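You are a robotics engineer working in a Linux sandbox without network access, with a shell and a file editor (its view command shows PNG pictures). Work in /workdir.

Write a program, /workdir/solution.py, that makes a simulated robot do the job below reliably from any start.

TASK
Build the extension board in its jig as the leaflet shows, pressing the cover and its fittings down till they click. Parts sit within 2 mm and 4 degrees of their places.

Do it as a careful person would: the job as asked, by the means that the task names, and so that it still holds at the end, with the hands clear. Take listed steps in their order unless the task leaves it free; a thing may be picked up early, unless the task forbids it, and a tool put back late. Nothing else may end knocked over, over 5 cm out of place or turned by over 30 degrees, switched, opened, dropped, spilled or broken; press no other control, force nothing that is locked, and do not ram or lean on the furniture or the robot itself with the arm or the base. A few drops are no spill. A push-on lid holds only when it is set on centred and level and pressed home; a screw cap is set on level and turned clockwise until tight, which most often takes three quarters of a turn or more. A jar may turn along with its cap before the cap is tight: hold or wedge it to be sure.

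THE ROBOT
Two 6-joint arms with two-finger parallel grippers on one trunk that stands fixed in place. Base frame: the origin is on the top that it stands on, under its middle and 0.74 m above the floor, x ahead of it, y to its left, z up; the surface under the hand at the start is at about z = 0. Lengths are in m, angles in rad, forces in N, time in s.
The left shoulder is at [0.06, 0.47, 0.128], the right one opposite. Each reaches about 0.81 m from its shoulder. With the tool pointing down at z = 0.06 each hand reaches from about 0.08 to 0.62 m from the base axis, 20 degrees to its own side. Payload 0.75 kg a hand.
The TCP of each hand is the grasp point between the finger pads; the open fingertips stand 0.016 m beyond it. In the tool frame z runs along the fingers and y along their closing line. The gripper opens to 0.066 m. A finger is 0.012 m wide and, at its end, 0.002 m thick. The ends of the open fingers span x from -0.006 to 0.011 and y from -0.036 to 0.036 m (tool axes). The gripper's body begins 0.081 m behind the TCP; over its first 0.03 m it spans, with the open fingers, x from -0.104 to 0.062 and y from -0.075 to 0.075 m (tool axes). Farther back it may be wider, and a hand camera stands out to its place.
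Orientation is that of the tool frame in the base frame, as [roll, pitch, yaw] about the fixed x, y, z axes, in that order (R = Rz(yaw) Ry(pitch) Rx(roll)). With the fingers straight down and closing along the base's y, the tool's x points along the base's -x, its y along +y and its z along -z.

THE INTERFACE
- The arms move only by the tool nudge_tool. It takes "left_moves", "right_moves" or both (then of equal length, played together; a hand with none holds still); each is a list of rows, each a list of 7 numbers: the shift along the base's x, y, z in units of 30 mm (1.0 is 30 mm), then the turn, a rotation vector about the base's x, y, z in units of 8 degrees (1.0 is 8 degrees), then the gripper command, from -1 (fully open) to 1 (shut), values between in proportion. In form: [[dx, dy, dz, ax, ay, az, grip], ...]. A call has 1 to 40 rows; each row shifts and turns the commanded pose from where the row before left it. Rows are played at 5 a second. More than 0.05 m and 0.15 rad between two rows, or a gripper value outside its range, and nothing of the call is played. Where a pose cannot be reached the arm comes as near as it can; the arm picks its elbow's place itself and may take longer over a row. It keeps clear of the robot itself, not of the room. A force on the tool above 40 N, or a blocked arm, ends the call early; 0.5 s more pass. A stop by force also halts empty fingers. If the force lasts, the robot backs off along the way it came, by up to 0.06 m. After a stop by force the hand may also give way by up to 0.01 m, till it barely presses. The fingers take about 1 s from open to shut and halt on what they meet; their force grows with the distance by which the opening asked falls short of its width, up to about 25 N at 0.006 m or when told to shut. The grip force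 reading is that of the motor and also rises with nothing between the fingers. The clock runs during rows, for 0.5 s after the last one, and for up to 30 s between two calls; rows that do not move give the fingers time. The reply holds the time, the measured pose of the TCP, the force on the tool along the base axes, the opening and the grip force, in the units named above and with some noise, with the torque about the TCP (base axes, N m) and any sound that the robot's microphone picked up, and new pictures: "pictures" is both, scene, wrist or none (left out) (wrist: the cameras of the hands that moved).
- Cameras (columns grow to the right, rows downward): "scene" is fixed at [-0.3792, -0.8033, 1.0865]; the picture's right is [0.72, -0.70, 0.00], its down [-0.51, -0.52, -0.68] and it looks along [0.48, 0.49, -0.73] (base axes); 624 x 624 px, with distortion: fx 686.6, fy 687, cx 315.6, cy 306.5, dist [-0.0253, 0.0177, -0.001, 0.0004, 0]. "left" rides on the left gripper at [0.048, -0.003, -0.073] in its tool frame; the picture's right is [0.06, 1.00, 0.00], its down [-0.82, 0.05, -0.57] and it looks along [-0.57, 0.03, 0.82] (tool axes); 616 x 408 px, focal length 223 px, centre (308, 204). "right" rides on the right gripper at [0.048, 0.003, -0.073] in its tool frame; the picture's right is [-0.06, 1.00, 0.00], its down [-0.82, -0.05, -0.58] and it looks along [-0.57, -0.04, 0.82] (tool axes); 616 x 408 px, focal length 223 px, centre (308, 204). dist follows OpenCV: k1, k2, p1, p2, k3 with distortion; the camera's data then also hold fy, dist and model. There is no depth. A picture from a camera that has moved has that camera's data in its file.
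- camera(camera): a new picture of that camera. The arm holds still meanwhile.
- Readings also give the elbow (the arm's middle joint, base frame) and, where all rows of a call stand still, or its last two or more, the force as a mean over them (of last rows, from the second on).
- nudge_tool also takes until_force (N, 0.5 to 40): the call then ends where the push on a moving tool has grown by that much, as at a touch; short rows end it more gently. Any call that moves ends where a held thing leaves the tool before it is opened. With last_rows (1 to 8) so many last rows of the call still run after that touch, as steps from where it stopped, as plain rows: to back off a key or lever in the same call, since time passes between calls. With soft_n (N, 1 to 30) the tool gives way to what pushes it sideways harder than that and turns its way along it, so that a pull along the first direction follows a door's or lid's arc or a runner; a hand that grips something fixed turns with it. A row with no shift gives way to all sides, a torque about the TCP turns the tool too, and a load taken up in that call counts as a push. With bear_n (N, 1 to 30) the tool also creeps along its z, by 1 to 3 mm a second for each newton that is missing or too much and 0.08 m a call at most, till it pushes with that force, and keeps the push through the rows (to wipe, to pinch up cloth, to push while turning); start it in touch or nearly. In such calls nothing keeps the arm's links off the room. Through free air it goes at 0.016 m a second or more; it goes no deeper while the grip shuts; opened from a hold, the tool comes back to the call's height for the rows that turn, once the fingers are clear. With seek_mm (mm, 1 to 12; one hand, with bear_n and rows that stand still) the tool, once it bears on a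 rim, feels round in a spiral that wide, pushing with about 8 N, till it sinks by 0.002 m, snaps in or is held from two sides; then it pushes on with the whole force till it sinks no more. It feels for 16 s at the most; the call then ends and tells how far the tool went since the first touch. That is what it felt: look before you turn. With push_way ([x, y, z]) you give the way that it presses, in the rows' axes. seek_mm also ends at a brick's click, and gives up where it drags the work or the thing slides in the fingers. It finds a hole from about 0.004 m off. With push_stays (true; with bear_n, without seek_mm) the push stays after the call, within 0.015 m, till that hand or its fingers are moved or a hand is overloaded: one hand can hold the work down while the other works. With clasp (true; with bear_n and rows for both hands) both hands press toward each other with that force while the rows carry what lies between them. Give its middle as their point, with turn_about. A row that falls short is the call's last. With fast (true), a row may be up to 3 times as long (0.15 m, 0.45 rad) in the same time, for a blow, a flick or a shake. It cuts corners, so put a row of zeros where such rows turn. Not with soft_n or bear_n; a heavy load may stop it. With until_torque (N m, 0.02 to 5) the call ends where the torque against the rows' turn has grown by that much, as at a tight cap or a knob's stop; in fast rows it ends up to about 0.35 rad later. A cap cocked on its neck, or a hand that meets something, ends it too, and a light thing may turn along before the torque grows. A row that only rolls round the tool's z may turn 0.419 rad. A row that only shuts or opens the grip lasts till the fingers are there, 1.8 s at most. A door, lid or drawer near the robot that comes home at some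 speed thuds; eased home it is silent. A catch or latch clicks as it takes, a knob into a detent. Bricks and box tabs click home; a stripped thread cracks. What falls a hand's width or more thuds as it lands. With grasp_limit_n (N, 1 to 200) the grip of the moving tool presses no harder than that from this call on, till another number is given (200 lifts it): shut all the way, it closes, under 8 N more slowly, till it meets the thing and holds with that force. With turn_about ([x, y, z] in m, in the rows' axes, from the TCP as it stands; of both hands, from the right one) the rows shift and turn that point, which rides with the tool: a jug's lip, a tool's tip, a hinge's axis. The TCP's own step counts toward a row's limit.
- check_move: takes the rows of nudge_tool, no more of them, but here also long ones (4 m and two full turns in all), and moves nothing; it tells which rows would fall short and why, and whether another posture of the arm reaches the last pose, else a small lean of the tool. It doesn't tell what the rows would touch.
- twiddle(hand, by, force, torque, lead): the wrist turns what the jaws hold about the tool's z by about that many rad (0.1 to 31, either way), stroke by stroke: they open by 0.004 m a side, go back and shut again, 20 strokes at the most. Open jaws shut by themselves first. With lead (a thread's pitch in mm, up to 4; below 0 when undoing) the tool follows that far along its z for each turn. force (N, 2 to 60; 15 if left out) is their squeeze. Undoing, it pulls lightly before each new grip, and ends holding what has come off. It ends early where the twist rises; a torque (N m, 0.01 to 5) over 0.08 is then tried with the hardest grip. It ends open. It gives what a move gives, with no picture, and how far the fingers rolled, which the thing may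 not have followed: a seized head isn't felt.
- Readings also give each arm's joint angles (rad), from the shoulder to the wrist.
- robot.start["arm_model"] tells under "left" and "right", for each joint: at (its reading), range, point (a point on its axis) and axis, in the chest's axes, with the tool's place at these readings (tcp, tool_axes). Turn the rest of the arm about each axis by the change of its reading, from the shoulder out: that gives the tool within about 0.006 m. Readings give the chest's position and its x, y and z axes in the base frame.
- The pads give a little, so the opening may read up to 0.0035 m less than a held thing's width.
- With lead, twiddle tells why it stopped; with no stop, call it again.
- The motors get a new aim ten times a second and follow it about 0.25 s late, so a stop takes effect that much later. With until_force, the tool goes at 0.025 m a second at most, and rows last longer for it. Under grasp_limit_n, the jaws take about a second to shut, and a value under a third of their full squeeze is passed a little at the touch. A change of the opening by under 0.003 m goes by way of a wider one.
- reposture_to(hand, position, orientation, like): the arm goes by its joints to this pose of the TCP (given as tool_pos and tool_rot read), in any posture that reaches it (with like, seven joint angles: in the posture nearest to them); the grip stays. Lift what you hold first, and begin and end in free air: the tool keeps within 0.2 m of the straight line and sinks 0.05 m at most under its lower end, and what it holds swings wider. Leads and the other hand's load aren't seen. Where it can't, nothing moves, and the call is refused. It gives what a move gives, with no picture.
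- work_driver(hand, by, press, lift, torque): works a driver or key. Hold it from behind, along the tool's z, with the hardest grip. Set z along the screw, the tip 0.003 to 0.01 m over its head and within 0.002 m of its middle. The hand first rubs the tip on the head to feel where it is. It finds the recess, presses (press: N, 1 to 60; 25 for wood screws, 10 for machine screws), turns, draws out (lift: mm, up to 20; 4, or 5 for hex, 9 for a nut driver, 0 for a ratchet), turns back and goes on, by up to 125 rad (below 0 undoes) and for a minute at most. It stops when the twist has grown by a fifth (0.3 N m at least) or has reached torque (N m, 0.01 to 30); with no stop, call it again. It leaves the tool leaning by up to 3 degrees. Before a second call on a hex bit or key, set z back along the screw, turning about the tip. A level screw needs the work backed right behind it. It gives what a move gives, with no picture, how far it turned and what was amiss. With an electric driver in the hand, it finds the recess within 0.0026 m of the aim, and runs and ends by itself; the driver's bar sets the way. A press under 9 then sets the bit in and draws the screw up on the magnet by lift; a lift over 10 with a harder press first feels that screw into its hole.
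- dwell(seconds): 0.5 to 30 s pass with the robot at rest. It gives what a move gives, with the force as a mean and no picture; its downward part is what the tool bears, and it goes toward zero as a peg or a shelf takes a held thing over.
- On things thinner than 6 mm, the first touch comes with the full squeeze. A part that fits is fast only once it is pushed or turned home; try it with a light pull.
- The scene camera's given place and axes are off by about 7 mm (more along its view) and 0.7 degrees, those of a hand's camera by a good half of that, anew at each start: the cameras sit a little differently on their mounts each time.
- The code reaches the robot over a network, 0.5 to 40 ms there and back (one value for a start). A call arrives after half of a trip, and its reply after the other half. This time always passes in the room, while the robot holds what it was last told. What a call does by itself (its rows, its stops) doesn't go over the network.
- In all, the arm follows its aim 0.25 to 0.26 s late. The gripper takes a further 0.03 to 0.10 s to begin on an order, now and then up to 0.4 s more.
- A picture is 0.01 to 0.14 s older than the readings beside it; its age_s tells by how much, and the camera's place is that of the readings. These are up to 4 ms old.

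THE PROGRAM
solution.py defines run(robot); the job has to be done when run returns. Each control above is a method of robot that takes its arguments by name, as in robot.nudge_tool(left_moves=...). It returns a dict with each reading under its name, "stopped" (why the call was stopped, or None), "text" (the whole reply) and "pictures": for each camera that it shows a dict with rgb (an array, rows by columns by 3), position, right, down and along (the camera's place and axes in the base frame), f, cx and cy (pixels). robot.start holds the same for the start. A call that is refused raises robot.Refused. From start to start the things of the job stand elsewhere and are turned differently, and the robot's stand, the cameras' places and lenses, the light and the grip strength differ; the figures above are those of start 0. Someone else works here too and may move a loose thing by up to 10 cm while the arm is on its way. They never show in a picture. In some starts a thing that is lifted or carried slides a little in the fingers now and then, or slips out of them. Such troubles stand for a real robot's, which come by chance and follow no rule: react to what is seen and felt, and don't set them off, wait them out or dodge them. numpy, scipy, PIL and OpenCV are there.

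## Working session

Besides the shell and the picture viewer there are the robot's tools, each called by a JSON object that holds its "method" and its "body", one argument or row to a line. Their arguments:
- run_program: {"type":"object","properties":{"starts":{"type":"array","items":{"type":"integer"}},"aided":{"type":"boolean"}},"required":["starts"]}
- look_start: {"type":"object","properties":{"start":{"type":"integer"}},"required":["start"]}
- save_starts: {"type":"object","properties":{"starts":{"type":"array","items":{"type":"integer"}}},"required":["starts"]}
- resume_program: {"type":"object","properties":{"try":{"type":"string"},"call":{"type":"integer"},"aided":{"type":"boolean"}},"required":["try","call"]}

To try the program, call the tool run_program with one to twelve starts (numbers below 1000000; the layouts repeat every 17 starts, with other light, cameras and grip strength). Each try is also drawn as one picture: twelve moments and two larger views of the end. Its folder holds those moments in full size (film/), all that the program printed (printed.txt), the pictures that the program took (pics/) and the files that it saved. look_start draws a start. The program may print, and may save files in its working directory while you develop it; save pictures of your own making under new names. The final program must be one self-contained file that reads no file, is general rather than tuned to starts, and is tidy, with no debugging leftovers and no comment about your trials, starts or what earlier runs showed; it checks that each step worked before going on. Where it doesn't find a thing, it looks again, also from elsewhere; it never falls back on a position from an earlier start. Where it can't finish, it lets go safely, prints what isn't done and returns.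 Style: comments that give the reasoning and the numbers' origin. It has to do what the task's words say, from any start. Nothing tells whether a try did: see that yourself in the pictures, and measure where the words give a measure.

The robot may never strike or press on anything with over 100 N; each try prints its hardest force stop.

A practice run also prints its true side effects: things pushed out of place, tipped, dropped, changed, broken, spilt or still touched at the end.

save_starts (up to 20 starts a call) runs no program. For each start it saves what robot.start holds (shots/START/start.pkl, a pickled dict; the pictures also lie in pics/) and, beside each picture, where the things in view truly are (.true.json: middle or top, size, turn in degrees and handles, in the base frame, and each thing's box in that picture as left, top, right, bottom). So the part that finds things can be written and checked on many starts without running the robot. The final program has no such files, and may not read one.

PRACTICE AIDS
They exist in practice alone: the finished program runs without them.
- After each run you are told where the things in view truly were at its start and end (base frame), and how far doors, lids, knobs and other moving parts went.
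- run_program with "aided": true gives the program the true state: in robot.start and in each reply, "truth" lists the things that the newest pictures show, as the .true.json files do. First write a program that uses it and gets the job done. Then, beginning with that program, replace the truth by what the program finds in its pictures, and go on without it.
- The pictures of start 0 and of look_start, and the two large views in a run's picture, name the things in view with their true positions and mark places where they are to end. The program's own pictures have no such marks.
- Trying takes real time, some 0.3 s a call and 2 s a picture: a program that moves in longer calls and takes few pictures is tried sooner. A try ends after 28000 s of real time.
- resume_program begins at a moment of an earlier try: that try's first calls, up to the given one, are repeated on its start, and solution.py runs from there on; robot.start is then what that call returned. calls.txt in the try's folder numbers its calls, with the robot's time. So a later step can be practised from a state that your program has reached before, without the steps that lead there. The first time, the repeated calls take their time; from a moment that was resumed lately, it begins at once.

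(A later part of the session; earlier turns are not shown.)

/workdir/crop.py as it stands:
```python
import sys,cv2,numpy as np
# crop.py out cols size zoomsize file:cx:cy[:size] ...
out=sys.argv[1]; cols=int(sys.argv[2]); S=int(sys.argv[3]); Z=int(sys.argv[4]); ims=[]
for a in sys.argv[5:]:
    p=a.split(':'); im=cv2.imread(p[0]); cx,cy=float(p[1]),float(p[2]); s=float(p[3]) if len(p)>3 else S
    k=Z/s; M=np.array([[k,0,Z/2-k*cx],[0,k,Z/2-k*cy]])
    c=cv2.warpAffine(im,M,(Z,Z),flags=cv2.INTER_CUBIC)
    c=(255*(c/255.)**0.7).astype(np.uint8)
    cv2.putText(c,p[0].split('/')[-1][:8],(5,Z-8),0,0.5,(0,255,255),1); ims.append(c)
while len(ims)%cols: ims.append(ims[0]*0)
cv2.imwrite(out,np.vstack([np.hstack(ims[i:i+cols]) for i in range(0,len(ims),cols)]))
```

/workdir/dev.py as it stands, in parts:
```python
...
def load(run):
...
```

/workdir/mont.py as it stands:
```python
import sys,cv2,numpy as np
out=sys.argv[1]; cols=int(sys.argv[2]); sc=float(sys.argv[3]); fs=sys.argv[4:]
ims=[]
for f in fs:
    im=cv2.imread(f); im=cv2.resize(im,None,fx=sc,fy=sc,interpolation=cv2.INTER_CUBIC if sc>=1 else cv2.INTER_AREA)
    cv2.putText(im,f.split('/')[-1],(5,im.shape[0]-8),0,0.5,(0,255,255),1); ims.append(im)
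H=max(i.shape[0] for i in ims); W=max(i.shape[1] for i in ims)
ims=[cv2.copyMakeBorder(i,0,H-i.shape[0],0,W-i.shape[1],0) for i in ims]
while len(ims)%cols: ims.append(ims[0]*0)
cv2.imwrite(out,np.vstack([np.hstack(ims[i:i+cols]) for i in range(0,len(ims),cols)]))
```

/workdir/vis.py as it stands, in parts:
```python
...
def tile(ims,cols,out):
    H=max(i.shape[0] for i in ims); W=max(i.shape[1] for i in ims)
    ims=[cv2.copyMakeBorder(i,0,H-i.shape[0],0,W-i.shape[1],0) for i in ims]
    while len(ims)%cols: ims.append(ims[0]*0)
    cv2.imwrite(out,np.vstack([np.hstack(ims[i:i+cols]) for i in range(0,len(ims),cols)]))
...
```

View /workdir/start0/pics/000_scene.png

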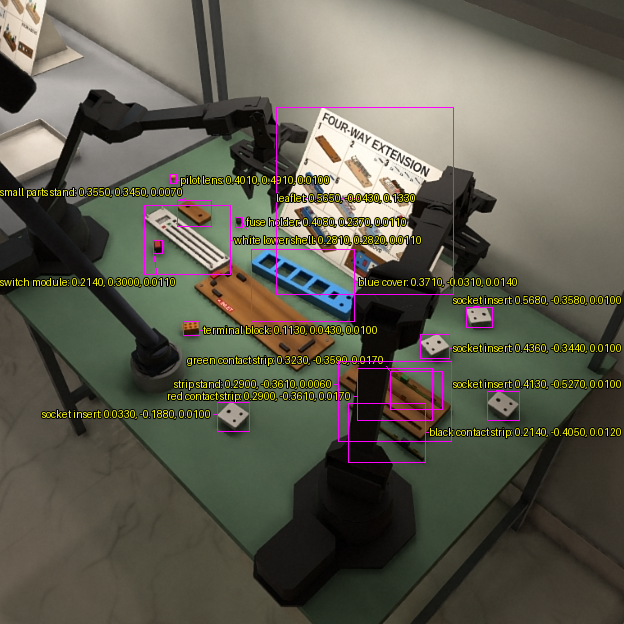

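```bash
cd /workdir; python3 - <<'E'
import dev,numpy as np
L=dev.load('005_start5')
for i,(n,k,r,note) in enumerate(L):
    if r.get('pictures') and i:
        for c,p in r['pictures'].items(): print(i,c,note if not isinstance(note,tuple) else note[0],np.round(p['position'],3),np.round(p['along'],2),end=' | ')
E
cd runs/005_start5/pics; python3 ../../../mont.py ../../../v/m1.png 6 0.5 $(ls *_left.png | head -36); python3 ../../../mont.py ../../../v/m2.png 5 0.6 $(ls *_right.png)
```

```text
3 left [[-9.65925826e-01  8.65956056e-17  2.58819045e-01  4.70000000e-01]
 [ 1.22464680e-16  1.00000000e+00  1.22464680e-16  1.00000000e-01]
 [-2.58819045e-01  1.49987989e-16 -9.65925826e-01  1.30000000e-01]
 [ 0.00000000e+00  0.00000000e+00  0.00000000e+00  1.00000000e+00]] [0.405 0.096 0.169] [ 0.75  0.06 -0.66] | 5 left [[-9.65925826e-01  8.65956056e-17  2.58819045e-01  5.10000000e-01]
 [ 1.22464680e-16  1.00000000e+00  1.22464680e-16  1.00000000e-01]
 [-2.58819045e-01  1.49987989e-16 -9.65925826e-01  1.90000000e-01]
 [ 0.00000000e+00  0.00000000e+00  0.00000000e+00  1.00000000e+00]] [0.443 0.095 0.239] [ 0.76  0.05 -0.65] | 7 left [[-9.65925826e-01  8.65956056e-17  2.58819045e-01  4.70000000e-01]
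 [ 1.22464680e-16  1.00000000e+00  1.22464680e-16  2.00000000e-02]
 [-2.58819045e-01  1.49987989e-16 -9.65925826e-01  1.30000000e-01]
 [ 0.00000000e+00  0.00000000e+00  0.00000000e+00  1.00000000e+00]] [0.401 0.017 0.178] [ 0.76  0.04 -0.65] | 10 left [[-1.00000000e+00  1.22464680e-16  1.49975978e-32  3.25042249e-01]
 [ 1.22464680e-16  1.00000000e+00  1.22464680e-16  7.00000000e-02]
 [ 0.00000000e+00  1.22464680e-16 -1.00000000e+00  6.00000000e-02]
 [ 0.00000000e+00  0.00000000e+00  0.00000000e+00  1.00000000e+00]] [0.278 0.069 0.118] [ 0.56  0.06 -0.83] | 12 left [[-2.22044605e-16  1.00000000e+00  1.22464680e-16  3.10000000e-01]
 [ 1.00000000e+00  2.22044605e-16  2.46519033e-32  5.49577507e-02]
 [ 0.00000000e+00  1.22464680e-16 -1.00000000e+00  6.00000000e-02]
 [ 0.00000000e+00  0.00000000e+00  0.00000000e+00  1.00000000e+00]] [0.306 0.106 0.123] [ 0.03 -0.55 -0.83] | 14 left [[-2.22044605e-16 -1.00000000e+00 -1.22464680e-16  3.10000000e-01]
 [-1.00000000e+00  2.22044605e-16  2.46519033e-32  8.50422493e-02]
 [ 0.00000000e+00  1.22464680e-16 -1.00000000e+00  6.00000000e-02]
 [ 0.00000000e+00  0.00000000e+00  0.00000000e+00  1.00000000e+00]] [0.31  0.037 0.118] [-0.04  0.6  -0.8 ] | 16 left [[-1.00000000e+00  1.22464680e-16  1.49975978e-32  3.25042249e-01]
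 [ 1.22464680e-16  1.00000000e+00  1.22464680e-16 -7.96537825e-18]
 [ 0.00000000e+00  1.22464680e-16 -1.00000000e+00  6.00000000e-02]
 [ 0.00000000e+00  0.00000000e+00  0.00000000e+00  1.00000000e+00]] [0.277 0.001 0.124] [ 0.56  0.05 -0.82] | 18 left [[-2.22044605e-16  1.00000000e+00  1.22464680e-16  3.10000000e-01]
 [ 1.00000000e+00  2.22044605e-16  2.46519033e-32 -1.50422493e-02]
 [ 0.00000000e+00  1.22464680e-16 -1.00000000e+00  6.00000000e-02]
 [ 0.00000000e+00  0.00000000e+00  0.00000000e+00  1.00000000e+00]] [0.306 0.036 0.125] [ 0.03 -0.56 -0.83] | 20 left [[-2.22044605e-16 -1.00000000e+00 -1.22464680e-16  3.10000000e-01]
 [-1.00000000e+00  2.22044605e-16  2.46519033e-32  1.50422493e-02]
 [ 0.00000000e+00  1.22464680e-16 -1.00000000e+00  6.00000000e-02]
 [ 0.00000000e+00  0.00000000e+00  0.00000000e+00  1.00000000e+00]] [ 0.31  -0.033  0.113] [-0.05  0.6  -0.8 ] | 22 left [[ 1.00000000e+00 -2.44929360e-16 -2.99951957e-32  2.94957751e-01]
 [-2.44929360e-16 -1.00000000e+00 -1.22464680e-16  1.00000000e-01]
 [ 0.00000000e+00  1.22464680e-16 -1.00000000e+00  6.00000000e-02]
 [ 0.00000000e+00  0.00000000e+00  0.00000000e+00  1.00000000e+00]] [0.34  0.103 0.119] [-0.59 -0.01 -0.81] | 24 left [[-1.00000000e+00  1.22464680e-16  1.49975978e-32  3.25042249e-01]
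 [ 1.22464680e-16  1.00000000e+00  1.22464680e-16  1.00000000e-01]
 [ 0.00000000e+00  1.22464680e-16 -1.00000000e+00  6.00000000e-02]
 [ 0.00000000e+00  0.00000000e+00  0.00000000e+00  1.00000000e+00]] [0.274 0.099 0.127] [ 0.56  0.04 -0.82] | 26 left [[-1.00000000e+00  1.22464680e-16  1.49975978e-32  4.42185843e-01]
 [ 1.22464680e-16  1.00000000e+00  1.22464680e-16  2.00000000e-02]
 [ 0.00000000e+00  1.22464680e-16 -1.00000000e+00  7.00000000e-02]
 [ 0.00000000e+00  0.00000000e+00  0.00000000e+00  1.00000000e+00]] [0.391 0.018 0.133] [ 0.56  0.05 -0.83] | 29 left [[-1.00000000e+00  1.22464680e-16  1.49975978e-32  3.52917894e-01]
 [ 1.22464680e-16  1.00000000e+00  1.22464680e-16  4.00000000e-01]
 [ 0.00000000e+00  1.22464680e-16 -1.00000000e+00  5.50000000e-02]
 [ 0.00000000e+00  0.00000000e+00  0.00000000e+00  1.00000000e+00]] [0.304 0.396 0.124] [ 0.55  0.04 -0.83] | 31 left [[-2.22044605e-16  1.00000000e+00  1.22464680e-16  3.36000000e-01]
 [ 1.00000000e+00  2.22044605e-16  2.46519033e-32  3.83082106e-01]
 [ 0.00000000e+00  1.22464680e-16 -1.00000000e+00  5.50000000e-02]
 [ 0.00000000e+00  0.00000000e+00  0.00000000e+00  1.00000000e+00]] [0.332 0.432 0.123] [ 0.03 -0.57 -0.82] | 33 left [[-2.22044605e-16 -1.00000000e+00 -1.22464680e-16  3.36000000e-01]
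 [-1.00000000e+00  2.22044605e-16  2.46519033e-32  4.16917894e-01]
 [ 0.00000000e+00  1.22464680e-16 -1.00000000e+00  5.50000000e-02]
 [ 0.00000000e+00  0.00000000e+00  0.00000000e+00  1.00000000e+00]] [0.337 0.368 0.124] [-0.04  0.58 -0.82] | 35 left [[-1.00000000e+00  1.22464680e-16  1.49975978e-32  3.42917894e-01]
 [ 1.22464680e-16  1.00000000e+00  1.22464680e-16  2.00000000e-01]
 [ 0.00000000e+00  1.22464680e-16 -1.00000000e+00  5.50000000e-02]
 [ 0.00000000e+00  0.00000000e+00  0.00000000e+00  1.00000000e+00]] [0.292 0.2   0.123] [ 0.56  0.05 -0.83] | 37 left [[-2.22044605e-16  1.00000000e+00  1.22464680e-16  3.26000000e-01]
 [ 1.00000000e+00  2.22044605e-16  2.46519033e-32  1.83082106e-01]
 [ 0.00000000e+00  1.22464680e-16 -1.00000000e+00  5.50000000e-02]
 [ 0.00000000e+00  0.00000000e+00  0.00000000e+00  1.00000000e+00]] [0.321 0.234 0.123] [ 0.03 -0.56 -0.83] | 39 left [[-9.65925826e-01  1.49987989e-16 -2.58819045e-01  3.97427609e-01]
 [ 1.22464680e-16  1.00000000e+00  1.22464680e-16  3.00000000e-01]
 [ 2.58819045e-01  8.65956056e-17 -9.65925826e-01  1.50000000e-01]
 [ 0.00000000e+00  0.00000000e+00  0.00000000e+00  1.00000000e+00]] [0.368 0.298 0.226] [ 0.33  0.04 -0.94] | 41 left [[-6.24500451e-17  1.00000000e+00  2.22044605e-16  3.36000000e-01]
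 [ 8.66025404e-01  1.59594560e-16 -5.00000000e-01  4.46493642e-01]
 [-5.00000000e-01  1.38777878e-16 -8.66025404e-01  6.00000000e-02]
 [ 0.00000000e+00  0.00000000e+00  0.00000000e+00  1.00000000e+00]] [0.331 0.524 0.094] [ 0.02 -0.91 -0.42] | 43 left [[-8.66025404e-01  4.48251839e-17  5.00000000e-01  2.89506358e-01]
 [ 1.22464680e-16  1.00000000e+00  1.22464680e-16  4.00000000e-01]
 [-5.00000000e-01  1.67289864e-16 -8.66025404e-01  6.00000000e-02]
 [ 0.00000000e+00  0.00000000e+00  0.00000000e+00  1.00000000e+00]] [0.21  0.399 0.098] [ 0.9   0.04 -0.43] | 45 left [[-5.00000000e-01 -8.66025404e-01 -1.06057524e-16  5.20172518e-01]
 [-8.66025404e-01  5.00000000e-01  6.12323400e-17  2.24030861e-01]
 [-6.16297582e-33  1.22464680e-16 -1.00000000e+00  5.00000000e-02]
 [ 0.00000000e+00  0.00000000e+00  0.00000000e+00  1.00000000e+00]] [0.495 0.184 0.115] [ 0.25  0.52 -0.82] | 47 left [[-5.79227965e-01 -7.07106781e-01  4.05579788e-01  4.97723040e-01]
 [-5.79227965e-01  7.07106781e-01  4.05579788e-01  2.00723040e-01]
 [-5.73576436e-01  1.38777878e-16 -8.19152044e-01  5.00000000e-02]
 [ 0.00000000e+00  0.00000000e+00  0.00000000e+00  1.00000000e+00]] [0.44  0.144 0.065] [ 0.63  0.7  -0.35] | 49 left [[-1.90819582e-16 -1.00000000e+00 -8.32667268e-17  5.19000000e-01]
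 [-9.06307787e-01  1.42247325e-16  4.22618262e-01  2.04264467e-01]
 [-4.22618262e-01  1.66533454e-16 -9.06307787e-01  5.00000000e-02]
 [ 0.00000000e+00  0.00000000e+00  0.00000000e+00  1.00000000e+00]] [0.516 0.128 0.088] [-0.03  0.87 -0.49] | 51 left [[-5.00000000e-01 -8.66025404e-01 -1.06057524e-16  5.25172518e-01]
 [-8.66025404e-01  5.00000000e-01  6.12323400e-17  3.38030861e-01]
 [-6.16297582e-33  1.22464680e-16 -1.00000000e+00  5.00000000e-02]
 [ 0.00000000e+00  0.00000000e+00  0.00000000e+00  1.00000000e+00]] [0.503 0.295 0.107] [ 0.23  0.52 -0.82] | 53 left [[-5.79227965e-01 -7.07106781e-01  4.05579788e-01  5.02723040e-01]
 [-5.79227965e-01  7.07106781e-01  4.05579788e-01  3.14723040e-01]
 [-5.73576436e-01  1.38777878e-16 -8.19152044e-01  5.00000000e-02]
 [ 0.00000000e+00  0.00000000e+00  0.00000000e+00  1.00000000e+00]] [0.446 0.257 0.069] [ 0.63  0.7  -0.35] | 55 left [[-1.90819582e-16 -1.00000000e+00 -8.32667268e-17  5.24000000e-01]
 [-9.06307787e-01  1.42247325e-16  4.22618262e-01  3.18264467e-01]
 [-4.22618262e-01  1.66533454e-16 -9.06307787e-01  5.00000000e-02]
 [ 0.00000000e+00  0.00000000e+00  0.00000000e+00  1.00000000e+00]] [0.522 0.244 0.088] [-0.04  0.87 -0.49] | 57 left [[-2.22044605e-16  1.00000000e+00  1.22464680e-16  1.99000000e-01]
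 [ 1.00000000e+00  2.22044605e-16  2.46519033e-32  2.31654964e-01]
 [ 0.00000000e+00  1.22464680e-16 -1.00000000e+00  5.00000000e-02]
 [ 0.00000000e+00  0.00000000e+00  0.00000000e+00  1.00000000e+00]] [0.196 0.281 0.12 ] [ 0.03 -0.56 -0.83] | 59 left [[-1.31838984e-16  1.00000000e+00  1.66533454e-16  1.99000000e-01]
 [ 8.19152044e-01  2.01227923e-16 -5.73576436e-01  2.64090166e-01]
 [-5.73576436e-01  5.55111512e-17 -8.19152044e-01  5.00000000e-02]
 [ 0.00000000e+00  0.00000000e+00  0.00000000e+00  1.00000000e+00]] [0.194 0.346 0.081] [ 0.02 -0.94 -0.35] | 61 left [[-7.09406480e-01 -5.00000000e-01  4.96731765e-01  1.72941152e-01]
 [-4.09576022e-01  8.66025404e-01  2.86788218e-01  2.18954917e-01]
 [-5.73576436e-01  1.38777878e-16 -8.19152044e-01  5.00000000e-02]
 [ 0.00000000e+00  0.00000000e+00  0.00000000e+00  1.00000000e+00]] [0.104 0.18  0.079] [ 0.79  0.51 -0.34] | 63 left [[-2.22044605e-16  1.00000000e+00  1.22464680e-16  2.07000000e-01]
 [ 1.00000000e+00  2.22044605e-16  2.46519033e-32  1.33654964e-01]
 [ 0.00000000e+00  1.22464680e-16 -1.00000000e+00  5.00000000e-02]
 [ 0.00000000e+00  0.00000000e+00  0.00000000e+00  1.00000000e+00]] [0.2   0.185 0.119] [ 0.03 -0.56 -0.83] | 65 left [[-1.31838984e-16  1.00000000e+00  1.66533454e-16  2.07000000e-01]
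 [ 8.19152044e-01  2.01227923e-16 -5.73576436e-01  1.66090166e-01]
 [-5.73576436e-01  5.55111512e-17 -8.19152044e-01  5.00000000e-02]
 [ 0.00000000e+00  0.00000000e+00  0.00000000e+00  1.00000000e+00]] [0.203 0.248 0.078] [ 0.03 -0.93 -0.36] | 67 left [[-7.09406480e-01 -5.00000000e-01  4.96731765e-01  1.80941152e-01]
 [-4.09576022e-01  8.66025404e-01  2.86788218e-01  1.20954917e-01]
 [-5.73576436e-01  1.38777878e-16 -8.19152044e-01  5.00000000e-02]
 [ 0.00000000e+00  0.00000000e+00  0.00000000e+00  1.00000000e+00]] [0.112 0.083 0.077] [ 0.79  0.51 -0.34] | 70 right [[-9.65925826e-01  8.65956056e-17  2.58819045e-01  4.80000000e-01]
 [ 1.22464680e-16  1.00000000e+00  1.22464680e-16 -1.00000000e-01]
 [-2.58819045e-01  1.49987989e-16 -9.65925826e-01  1.30000000e-01]
 [ 0.00000000e+00  0.00000000e+00  0.00000000e+00  1.00000000e+00]] [ 0.414 -0.1    0.178] [ 0.75 -0.05 -0.66] | 72 right [[-9.65925826e-01  8.65956056e-17  2.58819045e-01  5.20000000e-01]
 [ 1.22464680e-16  1.00000000e+00  1.22464680e-16 -1.00000000e-01]
 [-2.58819045e-01  1.49987989e-16 -9.65925826e-01  1.90000000e-01]
 [ 0.00000000e+00  0.00000000e+00  0.00000000e+00  1.00000000e+00]] [ 0.453 -0.094  0.234] [ 0.75 -0.05 -0.66] | 74 right [[-9.65925826e-01  8.65956056e-17  2.58819045e-01  4.80000000e-01]
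 [ 1.22464680e-16  1.00000000e+00  1.22464680e-16 -1.70000000e-01]
 [-2.58819045e-01  1.49987989e-16 -9.65925826e-01  1.30000000e-01]
 [ 0.00000000e+00  0.00000000e+00  0.00000000e+00  1.00000000e+00]] [ 0.412 -0.165  0.169] [ 0.74 -0.05 -0.67] | 76 right [[-9.65925826e-01  8.65956056e-17  2.58819045e-01  5.20000000e-01]
 [ 1.22464680e-16  1.00000000e+00  1.22464680e-16 -1.70000000e-01]
 [-2.58819045e-01  1.49987989e-16 -9.65925826e-01  1.90000000e-01]
 [ 0.00000000e+00  0.00000000e+00  0.00000000e+00  1.00000000e+00]] [ 0.452 -0.165  0.238] [ 0.76 -0.05 -0.65] | 78 right [[-1.00000000e+00  1.22464680e-16  1.49975978e-32  4.47185843e-01]
 [ 1.22464680e-16  1.00000000e+00  1.22464680e-16 -1.70000000e-01]
 [ 0.00000000e+00  1.22464680e-16 -1.00000000e+00  7.00000000e-02]
 [ 0.00000000e+00  0.00000000e+00  0.00000000e+00  1.00000000e+00]] [ 0.4   -0.169  0.13 ] [ 0.56 -0.05 -0.83] | 80 right [[-2.22044605e-16  1.00000000e+00  1.22464680e-16  4.30000000e-01]
 [ 1.00000000e+00  2.22044605e-16  2.46519033e-32 -1.87185843e-01]
 [ 0.00000000e+00  1.22464680e-16 -1.00000000e+00  7.00000000e-02]
 [ 0.00000000e+00  0.00000000e+00  0.00000000e+00  1.00000000e+00]] [ 0.431 -0.138  0.126] [-0.05 -0.59 -0.81] | 82 right [[-2.22044605e-16 -1.00000000e+00 -1.22464680e-16  4.30000000e-01]
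 [-1.00000000e+00  2.22044605e-16  2.46519033e-32 -1.52814157e-01]
 [ 0.00000000e+00  1.22464680e-16 -1.00000000e+00  7.00000000e-02]
 [ 0.00000000e+00  0.00000000e+00  0.00000000e+00  1.00000000e+00]] [ 0.427 -0.205  0.134] [ 0.03  0.56 -0.83] | 84 right [[-8.66025404e-01  4.48251839e-17  5.00000000e-01  4.04112546e-01]
 [ 1.22464680e-16  1.00000000e+00  1.22464680e-16 -1.70000000e-01]
 [-5.00000000e-01  1.67289864e-16 -8.66025404e-01  7.00000000e-02]
 [ 0.00000000e+00  0.00000000e+00  0.00000000e+00  1.00000000e+00]] [ 0.327 -0.17   0.097] [ 0.9  -0.05 -0.44] | 86 right [[-1.00000000e+00  1.22464680e-16  1.49975978e-32  3.15042249e-01]
 [ 1.22464680e-16  1.00000000e+00  1.22464680e-16 -1.50000000e-01]
 [ 0.00000000e+00  1.22464680e-16 -1.00000000e+00  6.00000000e-02]
 [ 0.00000000e+00  0.00000000e+00  0.00000000e+00  1.00000000e+00]] [ 0.267 -0.15   0.126] [ 0.57 -0.05 -0.82] | 88 right [[-2.22044605e-16  1.00000000e+00  1.22464680e-16  3.00000000e-01]
 [ 1.00000000e+00  2.22044605e-16  2.46519033e-32 -1.65042249e-01]
 [ 0.00000000e+00  1.22464680e-16 -1.00000000e+00  6.00000000e-02]
 [ 0.00000000e+00  0.00000000e+00  0.00000000e+00  1.00000000e+00]] [ 0.304 -0.119  0.121] [-0.05 -0.59 -0.8 ] | 90 right [[-2.22044605e-16 -1.00000000e+00 -1.22464680e-16  3.00000000e-01]
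 [-1.00000000e+00  2.22044605e-16  2.46519033e-32 -1.34957751e-01]
 [ 0.00000000e+00  1.22464680e-16 -1.00000000e+00  6.00000000e-02]
 [ 0.00000000e+00  0.00000000e+00  0.00000000e+00  1.00000000e+00]] [ 0.296 -0.187  0.126] [ 0.03  0.56 -0.83] | 92 right [[-1.00000000e+00  1.22464680e-16  1.49975978e-32  4.34324905e-01]
 [ 1.22464680e-16  1.00000000e+00  1.22464680e-16 -2.78000000e-01]
 [ 0.00000000e+00  1.22464680e-16 -1.00000000e+00  5.50000000e-02]
 [ 0.00000000e+00  0.00000000e+00  0.00000000e+00  1.00000000e+00]] [ 0.382 -0.276  0.121] [ 0.56 -0.04 -0.83] | 94 right [[-2.22044605e-16 -1.00000000e+00 -1.22464680e-16  4.34000000e-01]
 [-1.00000000e+00  2.22044605e-16  2.46519033e-32 -2.77675095e-01]
 [ 0.00000000e+00  1.22464680e-16 -1.00000000e+00  5.50000000e-02]
 [ 0.00000000e+00  0.00000000e+00  0.00000000e+00  1.00000000e+00]] [ 0.428 -0.326  0.122] [ 0.02  0.57 -0.82] | 96 right [[-8.19152044e-01  3.00743382e-17  5.73576436e-01  3.96210509e-01]
 [ 1.22464680e-16  1.00000000e+00  1.22464680e-16 -2.78000000e-01]
 [-5.73576436e-01  1.70560048e-16 -8.19152044e-01  5.50000000e-02]
 [ 0.00000000e+00  0.00000000e+00  0.00000000e+00  1.00000000e+00]] [ 0.315 -0.278  0.079] [ 0.93 -0.05 -0.36] | 98 right [[-5.79227965e-01 -7.07106781e-01  4.05579788e-01  4.07278795e-01]
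 [-5.79227965e-01  7.07106781e-01  4.05579788e-01 -3.04721205e-01]
 [-5.73576436e-01  1.38777878e-16 -8.19152044e-01  5.50000000e-02]
 [ 0.00000000e+00  0.00000000e+00  0.00000000e+00  1.00000000e+00]] [ 0.346 -0.359  0.08 ] [ 0.68  0.64 -0.36] | 100 right [[-1.00000000e+00  1.22464680e-16  1.49975978e-32  3.85918326e-01]
 [ 1.22464680e-16  1.00000000e+00  1.22464680e-16 -3.75000000e-01]
 [ 0.00000000e+00  1.22464680e-16 -1.00000000e+00  6.00000000e-02]
 [ 0.00000000e+00  0.00000000e+00  0.00000000e+00  1.00000000e+00]] [ 0.333 -0.372  0.128] [ 0.56 -0.03 -0.83] | 102 right [[-2.22044605e-16 -1.00000000e+00 -1.22464680e-16  3.63000000e-01]
 [-1.00000000e+00  2.22044605e-16  2.46519033e-32 -3.52081674e-01]
 [ 0.00000000e+00  1.22464680e-16 -1.00000000e+00  6.00000000e-02]
 [ 0.00000000e+00  0.00000000e+00  0.00000000e+00  1.00000000e+00]] [ 0.36  -0.402  0.125] [ 0.03  0.57 -0.82] | 104 right [[-8.19152044e-01  3.00743382e-17  5.73576436e-01  3.61332276e-01]
 [ 1.22464680e-16  1.00000000e+00  1.22464680e-16 -3.75000000e-01]
 [-5.73576436e-01  1.70560048e-16 -8.19152044e-01  6.00000000e-02]
 [ 0.00000000e+00  0.00000000e+00  0.00000000e+00  1.00000000e+00]] [ 0.279 -0.374  0.088] [ 0.93 -0.04 -0.36] | 106 right [[-1.00000000e+00  1.22464680e-16  1.49975978e-32  1.55855543e-01]
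 [ 1.22464680e-16  1.00000000e+00  1.22464680e-16 -2.90000000e-01]
 [ 0.00000000e+00  1.22464680e-16 -1.00000000e+00  6.00000000e-02]
 [ 0.00000000e+00  0.00000000e+00  0.00000000e+00  1.00000000e+00]] [ 0.107 -0.291  0.127] [ 0.57 -0.06 -0.82] | 108 right [[-2.22044605e-16 -1.00000000e+00 -1.22464680e-16  1.34000000e-01]
 [-1.00000000e+00  2.22044605e-16  2.46519033e-32 -2.68144457e-01]
 [ 0.00000000e+00  1.22464680e-16 -1.00000000e+00  6.00000000e-02]
 [ 0.00000000e+00  0.00000000e+00  0.00000000e+00  1.00000000e+00]] [ 0.131 -0.321  0.13 ] [ 0.03  0.56 -0.83] | 110 right [[-7.84885567e-01 -5.00000000e-01  3.65998151e-01  1.35824775e-01]
 [-4.53153894e-01  8.66025404e-01  2.11309131e-01 -2.88946465e-01]
 [-4.22618262e-01  1.52655666e-16 -9.06307787e-01  6.00000000e-02]
 [ 0.00000000e+00  0.00000000e+00  0.00000000e+00  1.00000000e+00]] [ 0.071 -0.324  0.103] [ 0.77  0.39 -0.51] | 112 right [[-2.22044605e-16  1.00000000e+00  1.22464680e-16  4.21000000e-01]
 [ 1.00000000e+00  2.22044605e-16  2.46519033e-32 -5.38855543e-01]
 [ 0.00000000e+00  1.22464680e-16 -1.00000000e+00  6.00000000e-02]
 [ 0.00000000e+00  0.00000000e+00  0.00000000e+00  1.00000000e+00]] [ 0.419 -0.488  0.127] [-0.05 -0.57 -0.82] | 114 right [[-6.24500451e-17  1.00000000e+00  2.22044605e-16  4.21000000e-01]
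 [ 8.66025404e-01  1.59594560e-16 -5.00000000e-01 -5.14735302e-01]
 [-5.00000000e-01  1.38777878e-16 -8.66025404e-01  6.00000000e-02]
 [ 0.00000000e+00  0.00000000e+00  0.00000000e+00  1.00000000e+00]] [ 0.423 -0.438  0.096] [-0.04 -0.9  -0.42] | 116 right [[-1.00000000e+00  1.22464680e-16  1.49975978e-32  4.42855543e-01]
 [ 1.22464680e-16  1.00000000e+00  1.22464680e-16 -5.17000000e-01]
 [ 0.00000000e+00  1.22464680e-16 -1.00000000e+00  6.00000000e-02]
 [ 0.00000000e+00  0.00000000e+00  0.00000000e+00  1.00000000e+00]] [ 0.391 -0.511  0.127] [ 0.56 -0.03 -0.83] | 
```

View /workdir/v/m1.png

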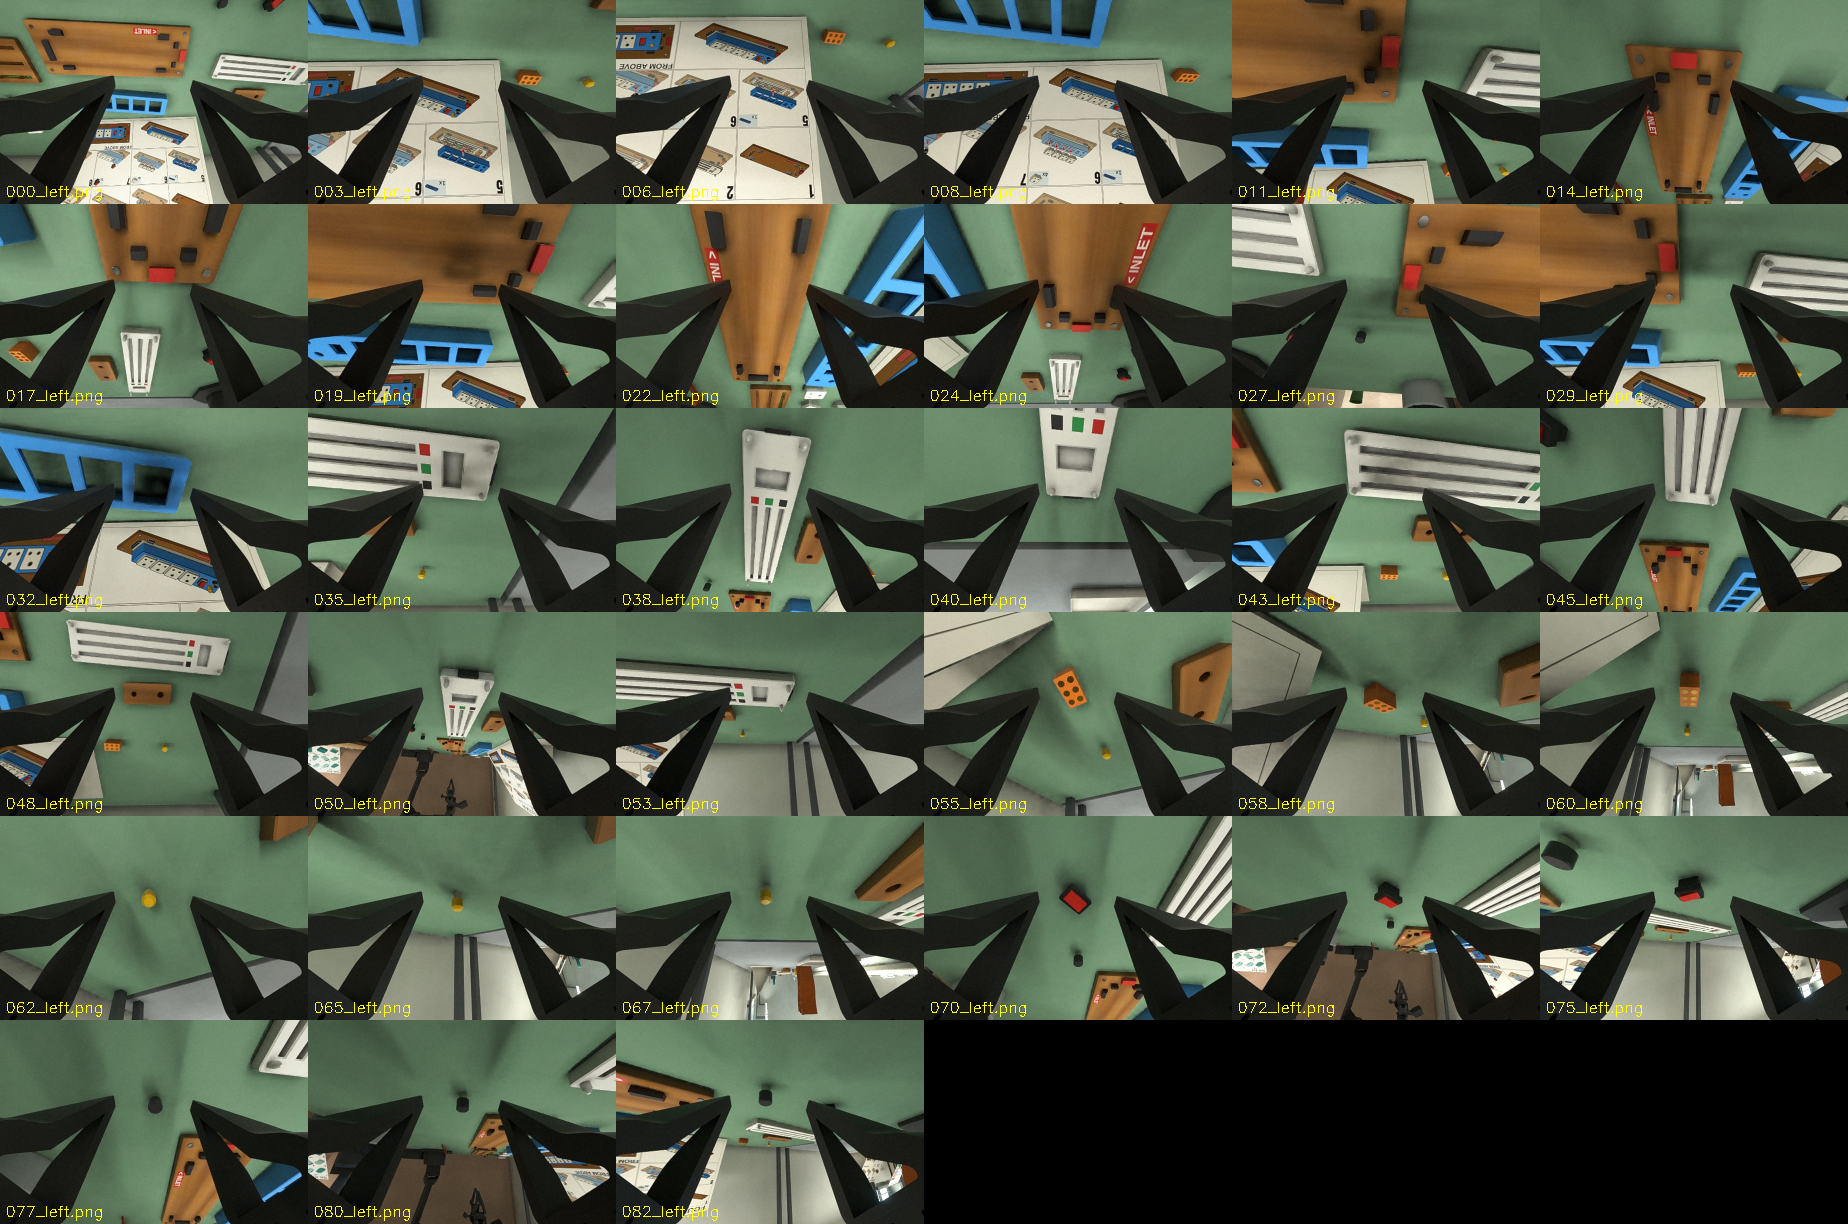

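View /workdir/v/m2.png

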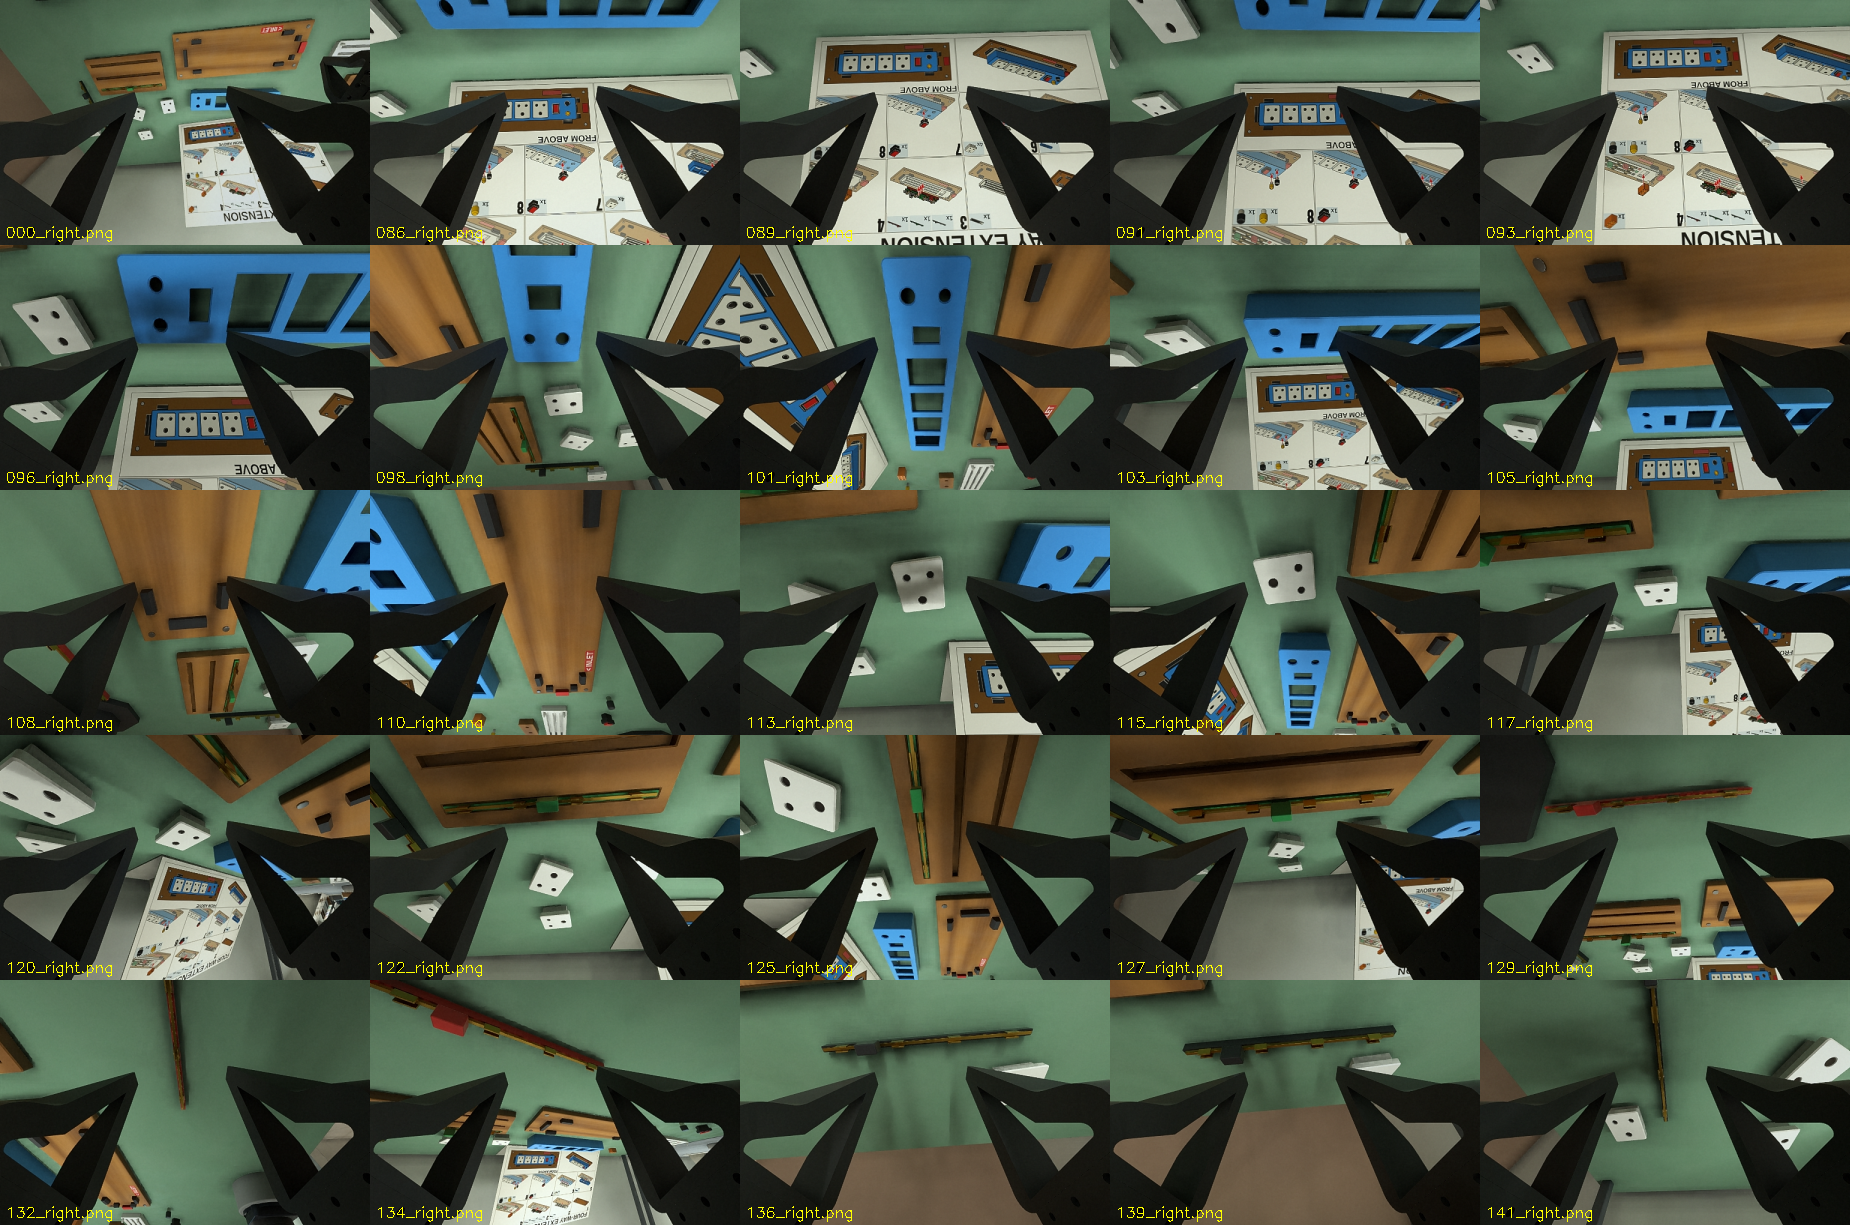

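```bash
cd /workdir; python3 - <<'E'
import cv2,numpy as np
def c(n,x0,y0,x1,y1,k):
    im=cv2.imread(f'runs/005_start5/pics/{n}.png')[y0:y1,x0:x1]
    im=cv2.resize(im,None,fx=k,fy=k,interpolation=cv2.INTER_CUBIC)[::-1,::-1]
    return (255*(im/255.)**0.6).astype(np.uint8)
from vis import tile
tile([c('139_right',110,60,490,150,4),c('129_right',100,70,480,140,4),c('134_right',10,0,400,160,4),c('122_right',110,90,490,145,4),c('136_right',120,65,500,140,4)],1,'v/a.png')
E
python3 crop.py v/b.png 6 70 300 runs/005_start5/pics/{055_left.png:292:150,058_left.png:297:168,060_left.png:300:157,062_left.png:298:167:50,065_left.png:298:170:50,067_left.png:300:158:50,070_left.png:300:168,072_left.png:308:158,075_left.png:300:147,077_left.png:310:168:50,080_left.png:308:165:50,082_left.png:300:153:50,113_right.png:298:155:120,115_right.png:292:147:120,117_right.png:292:160:100,120_right.png:305:160:100,120_right.png:80:90:170,038_left.png:320:90:150}
```

```text
(no output)
```

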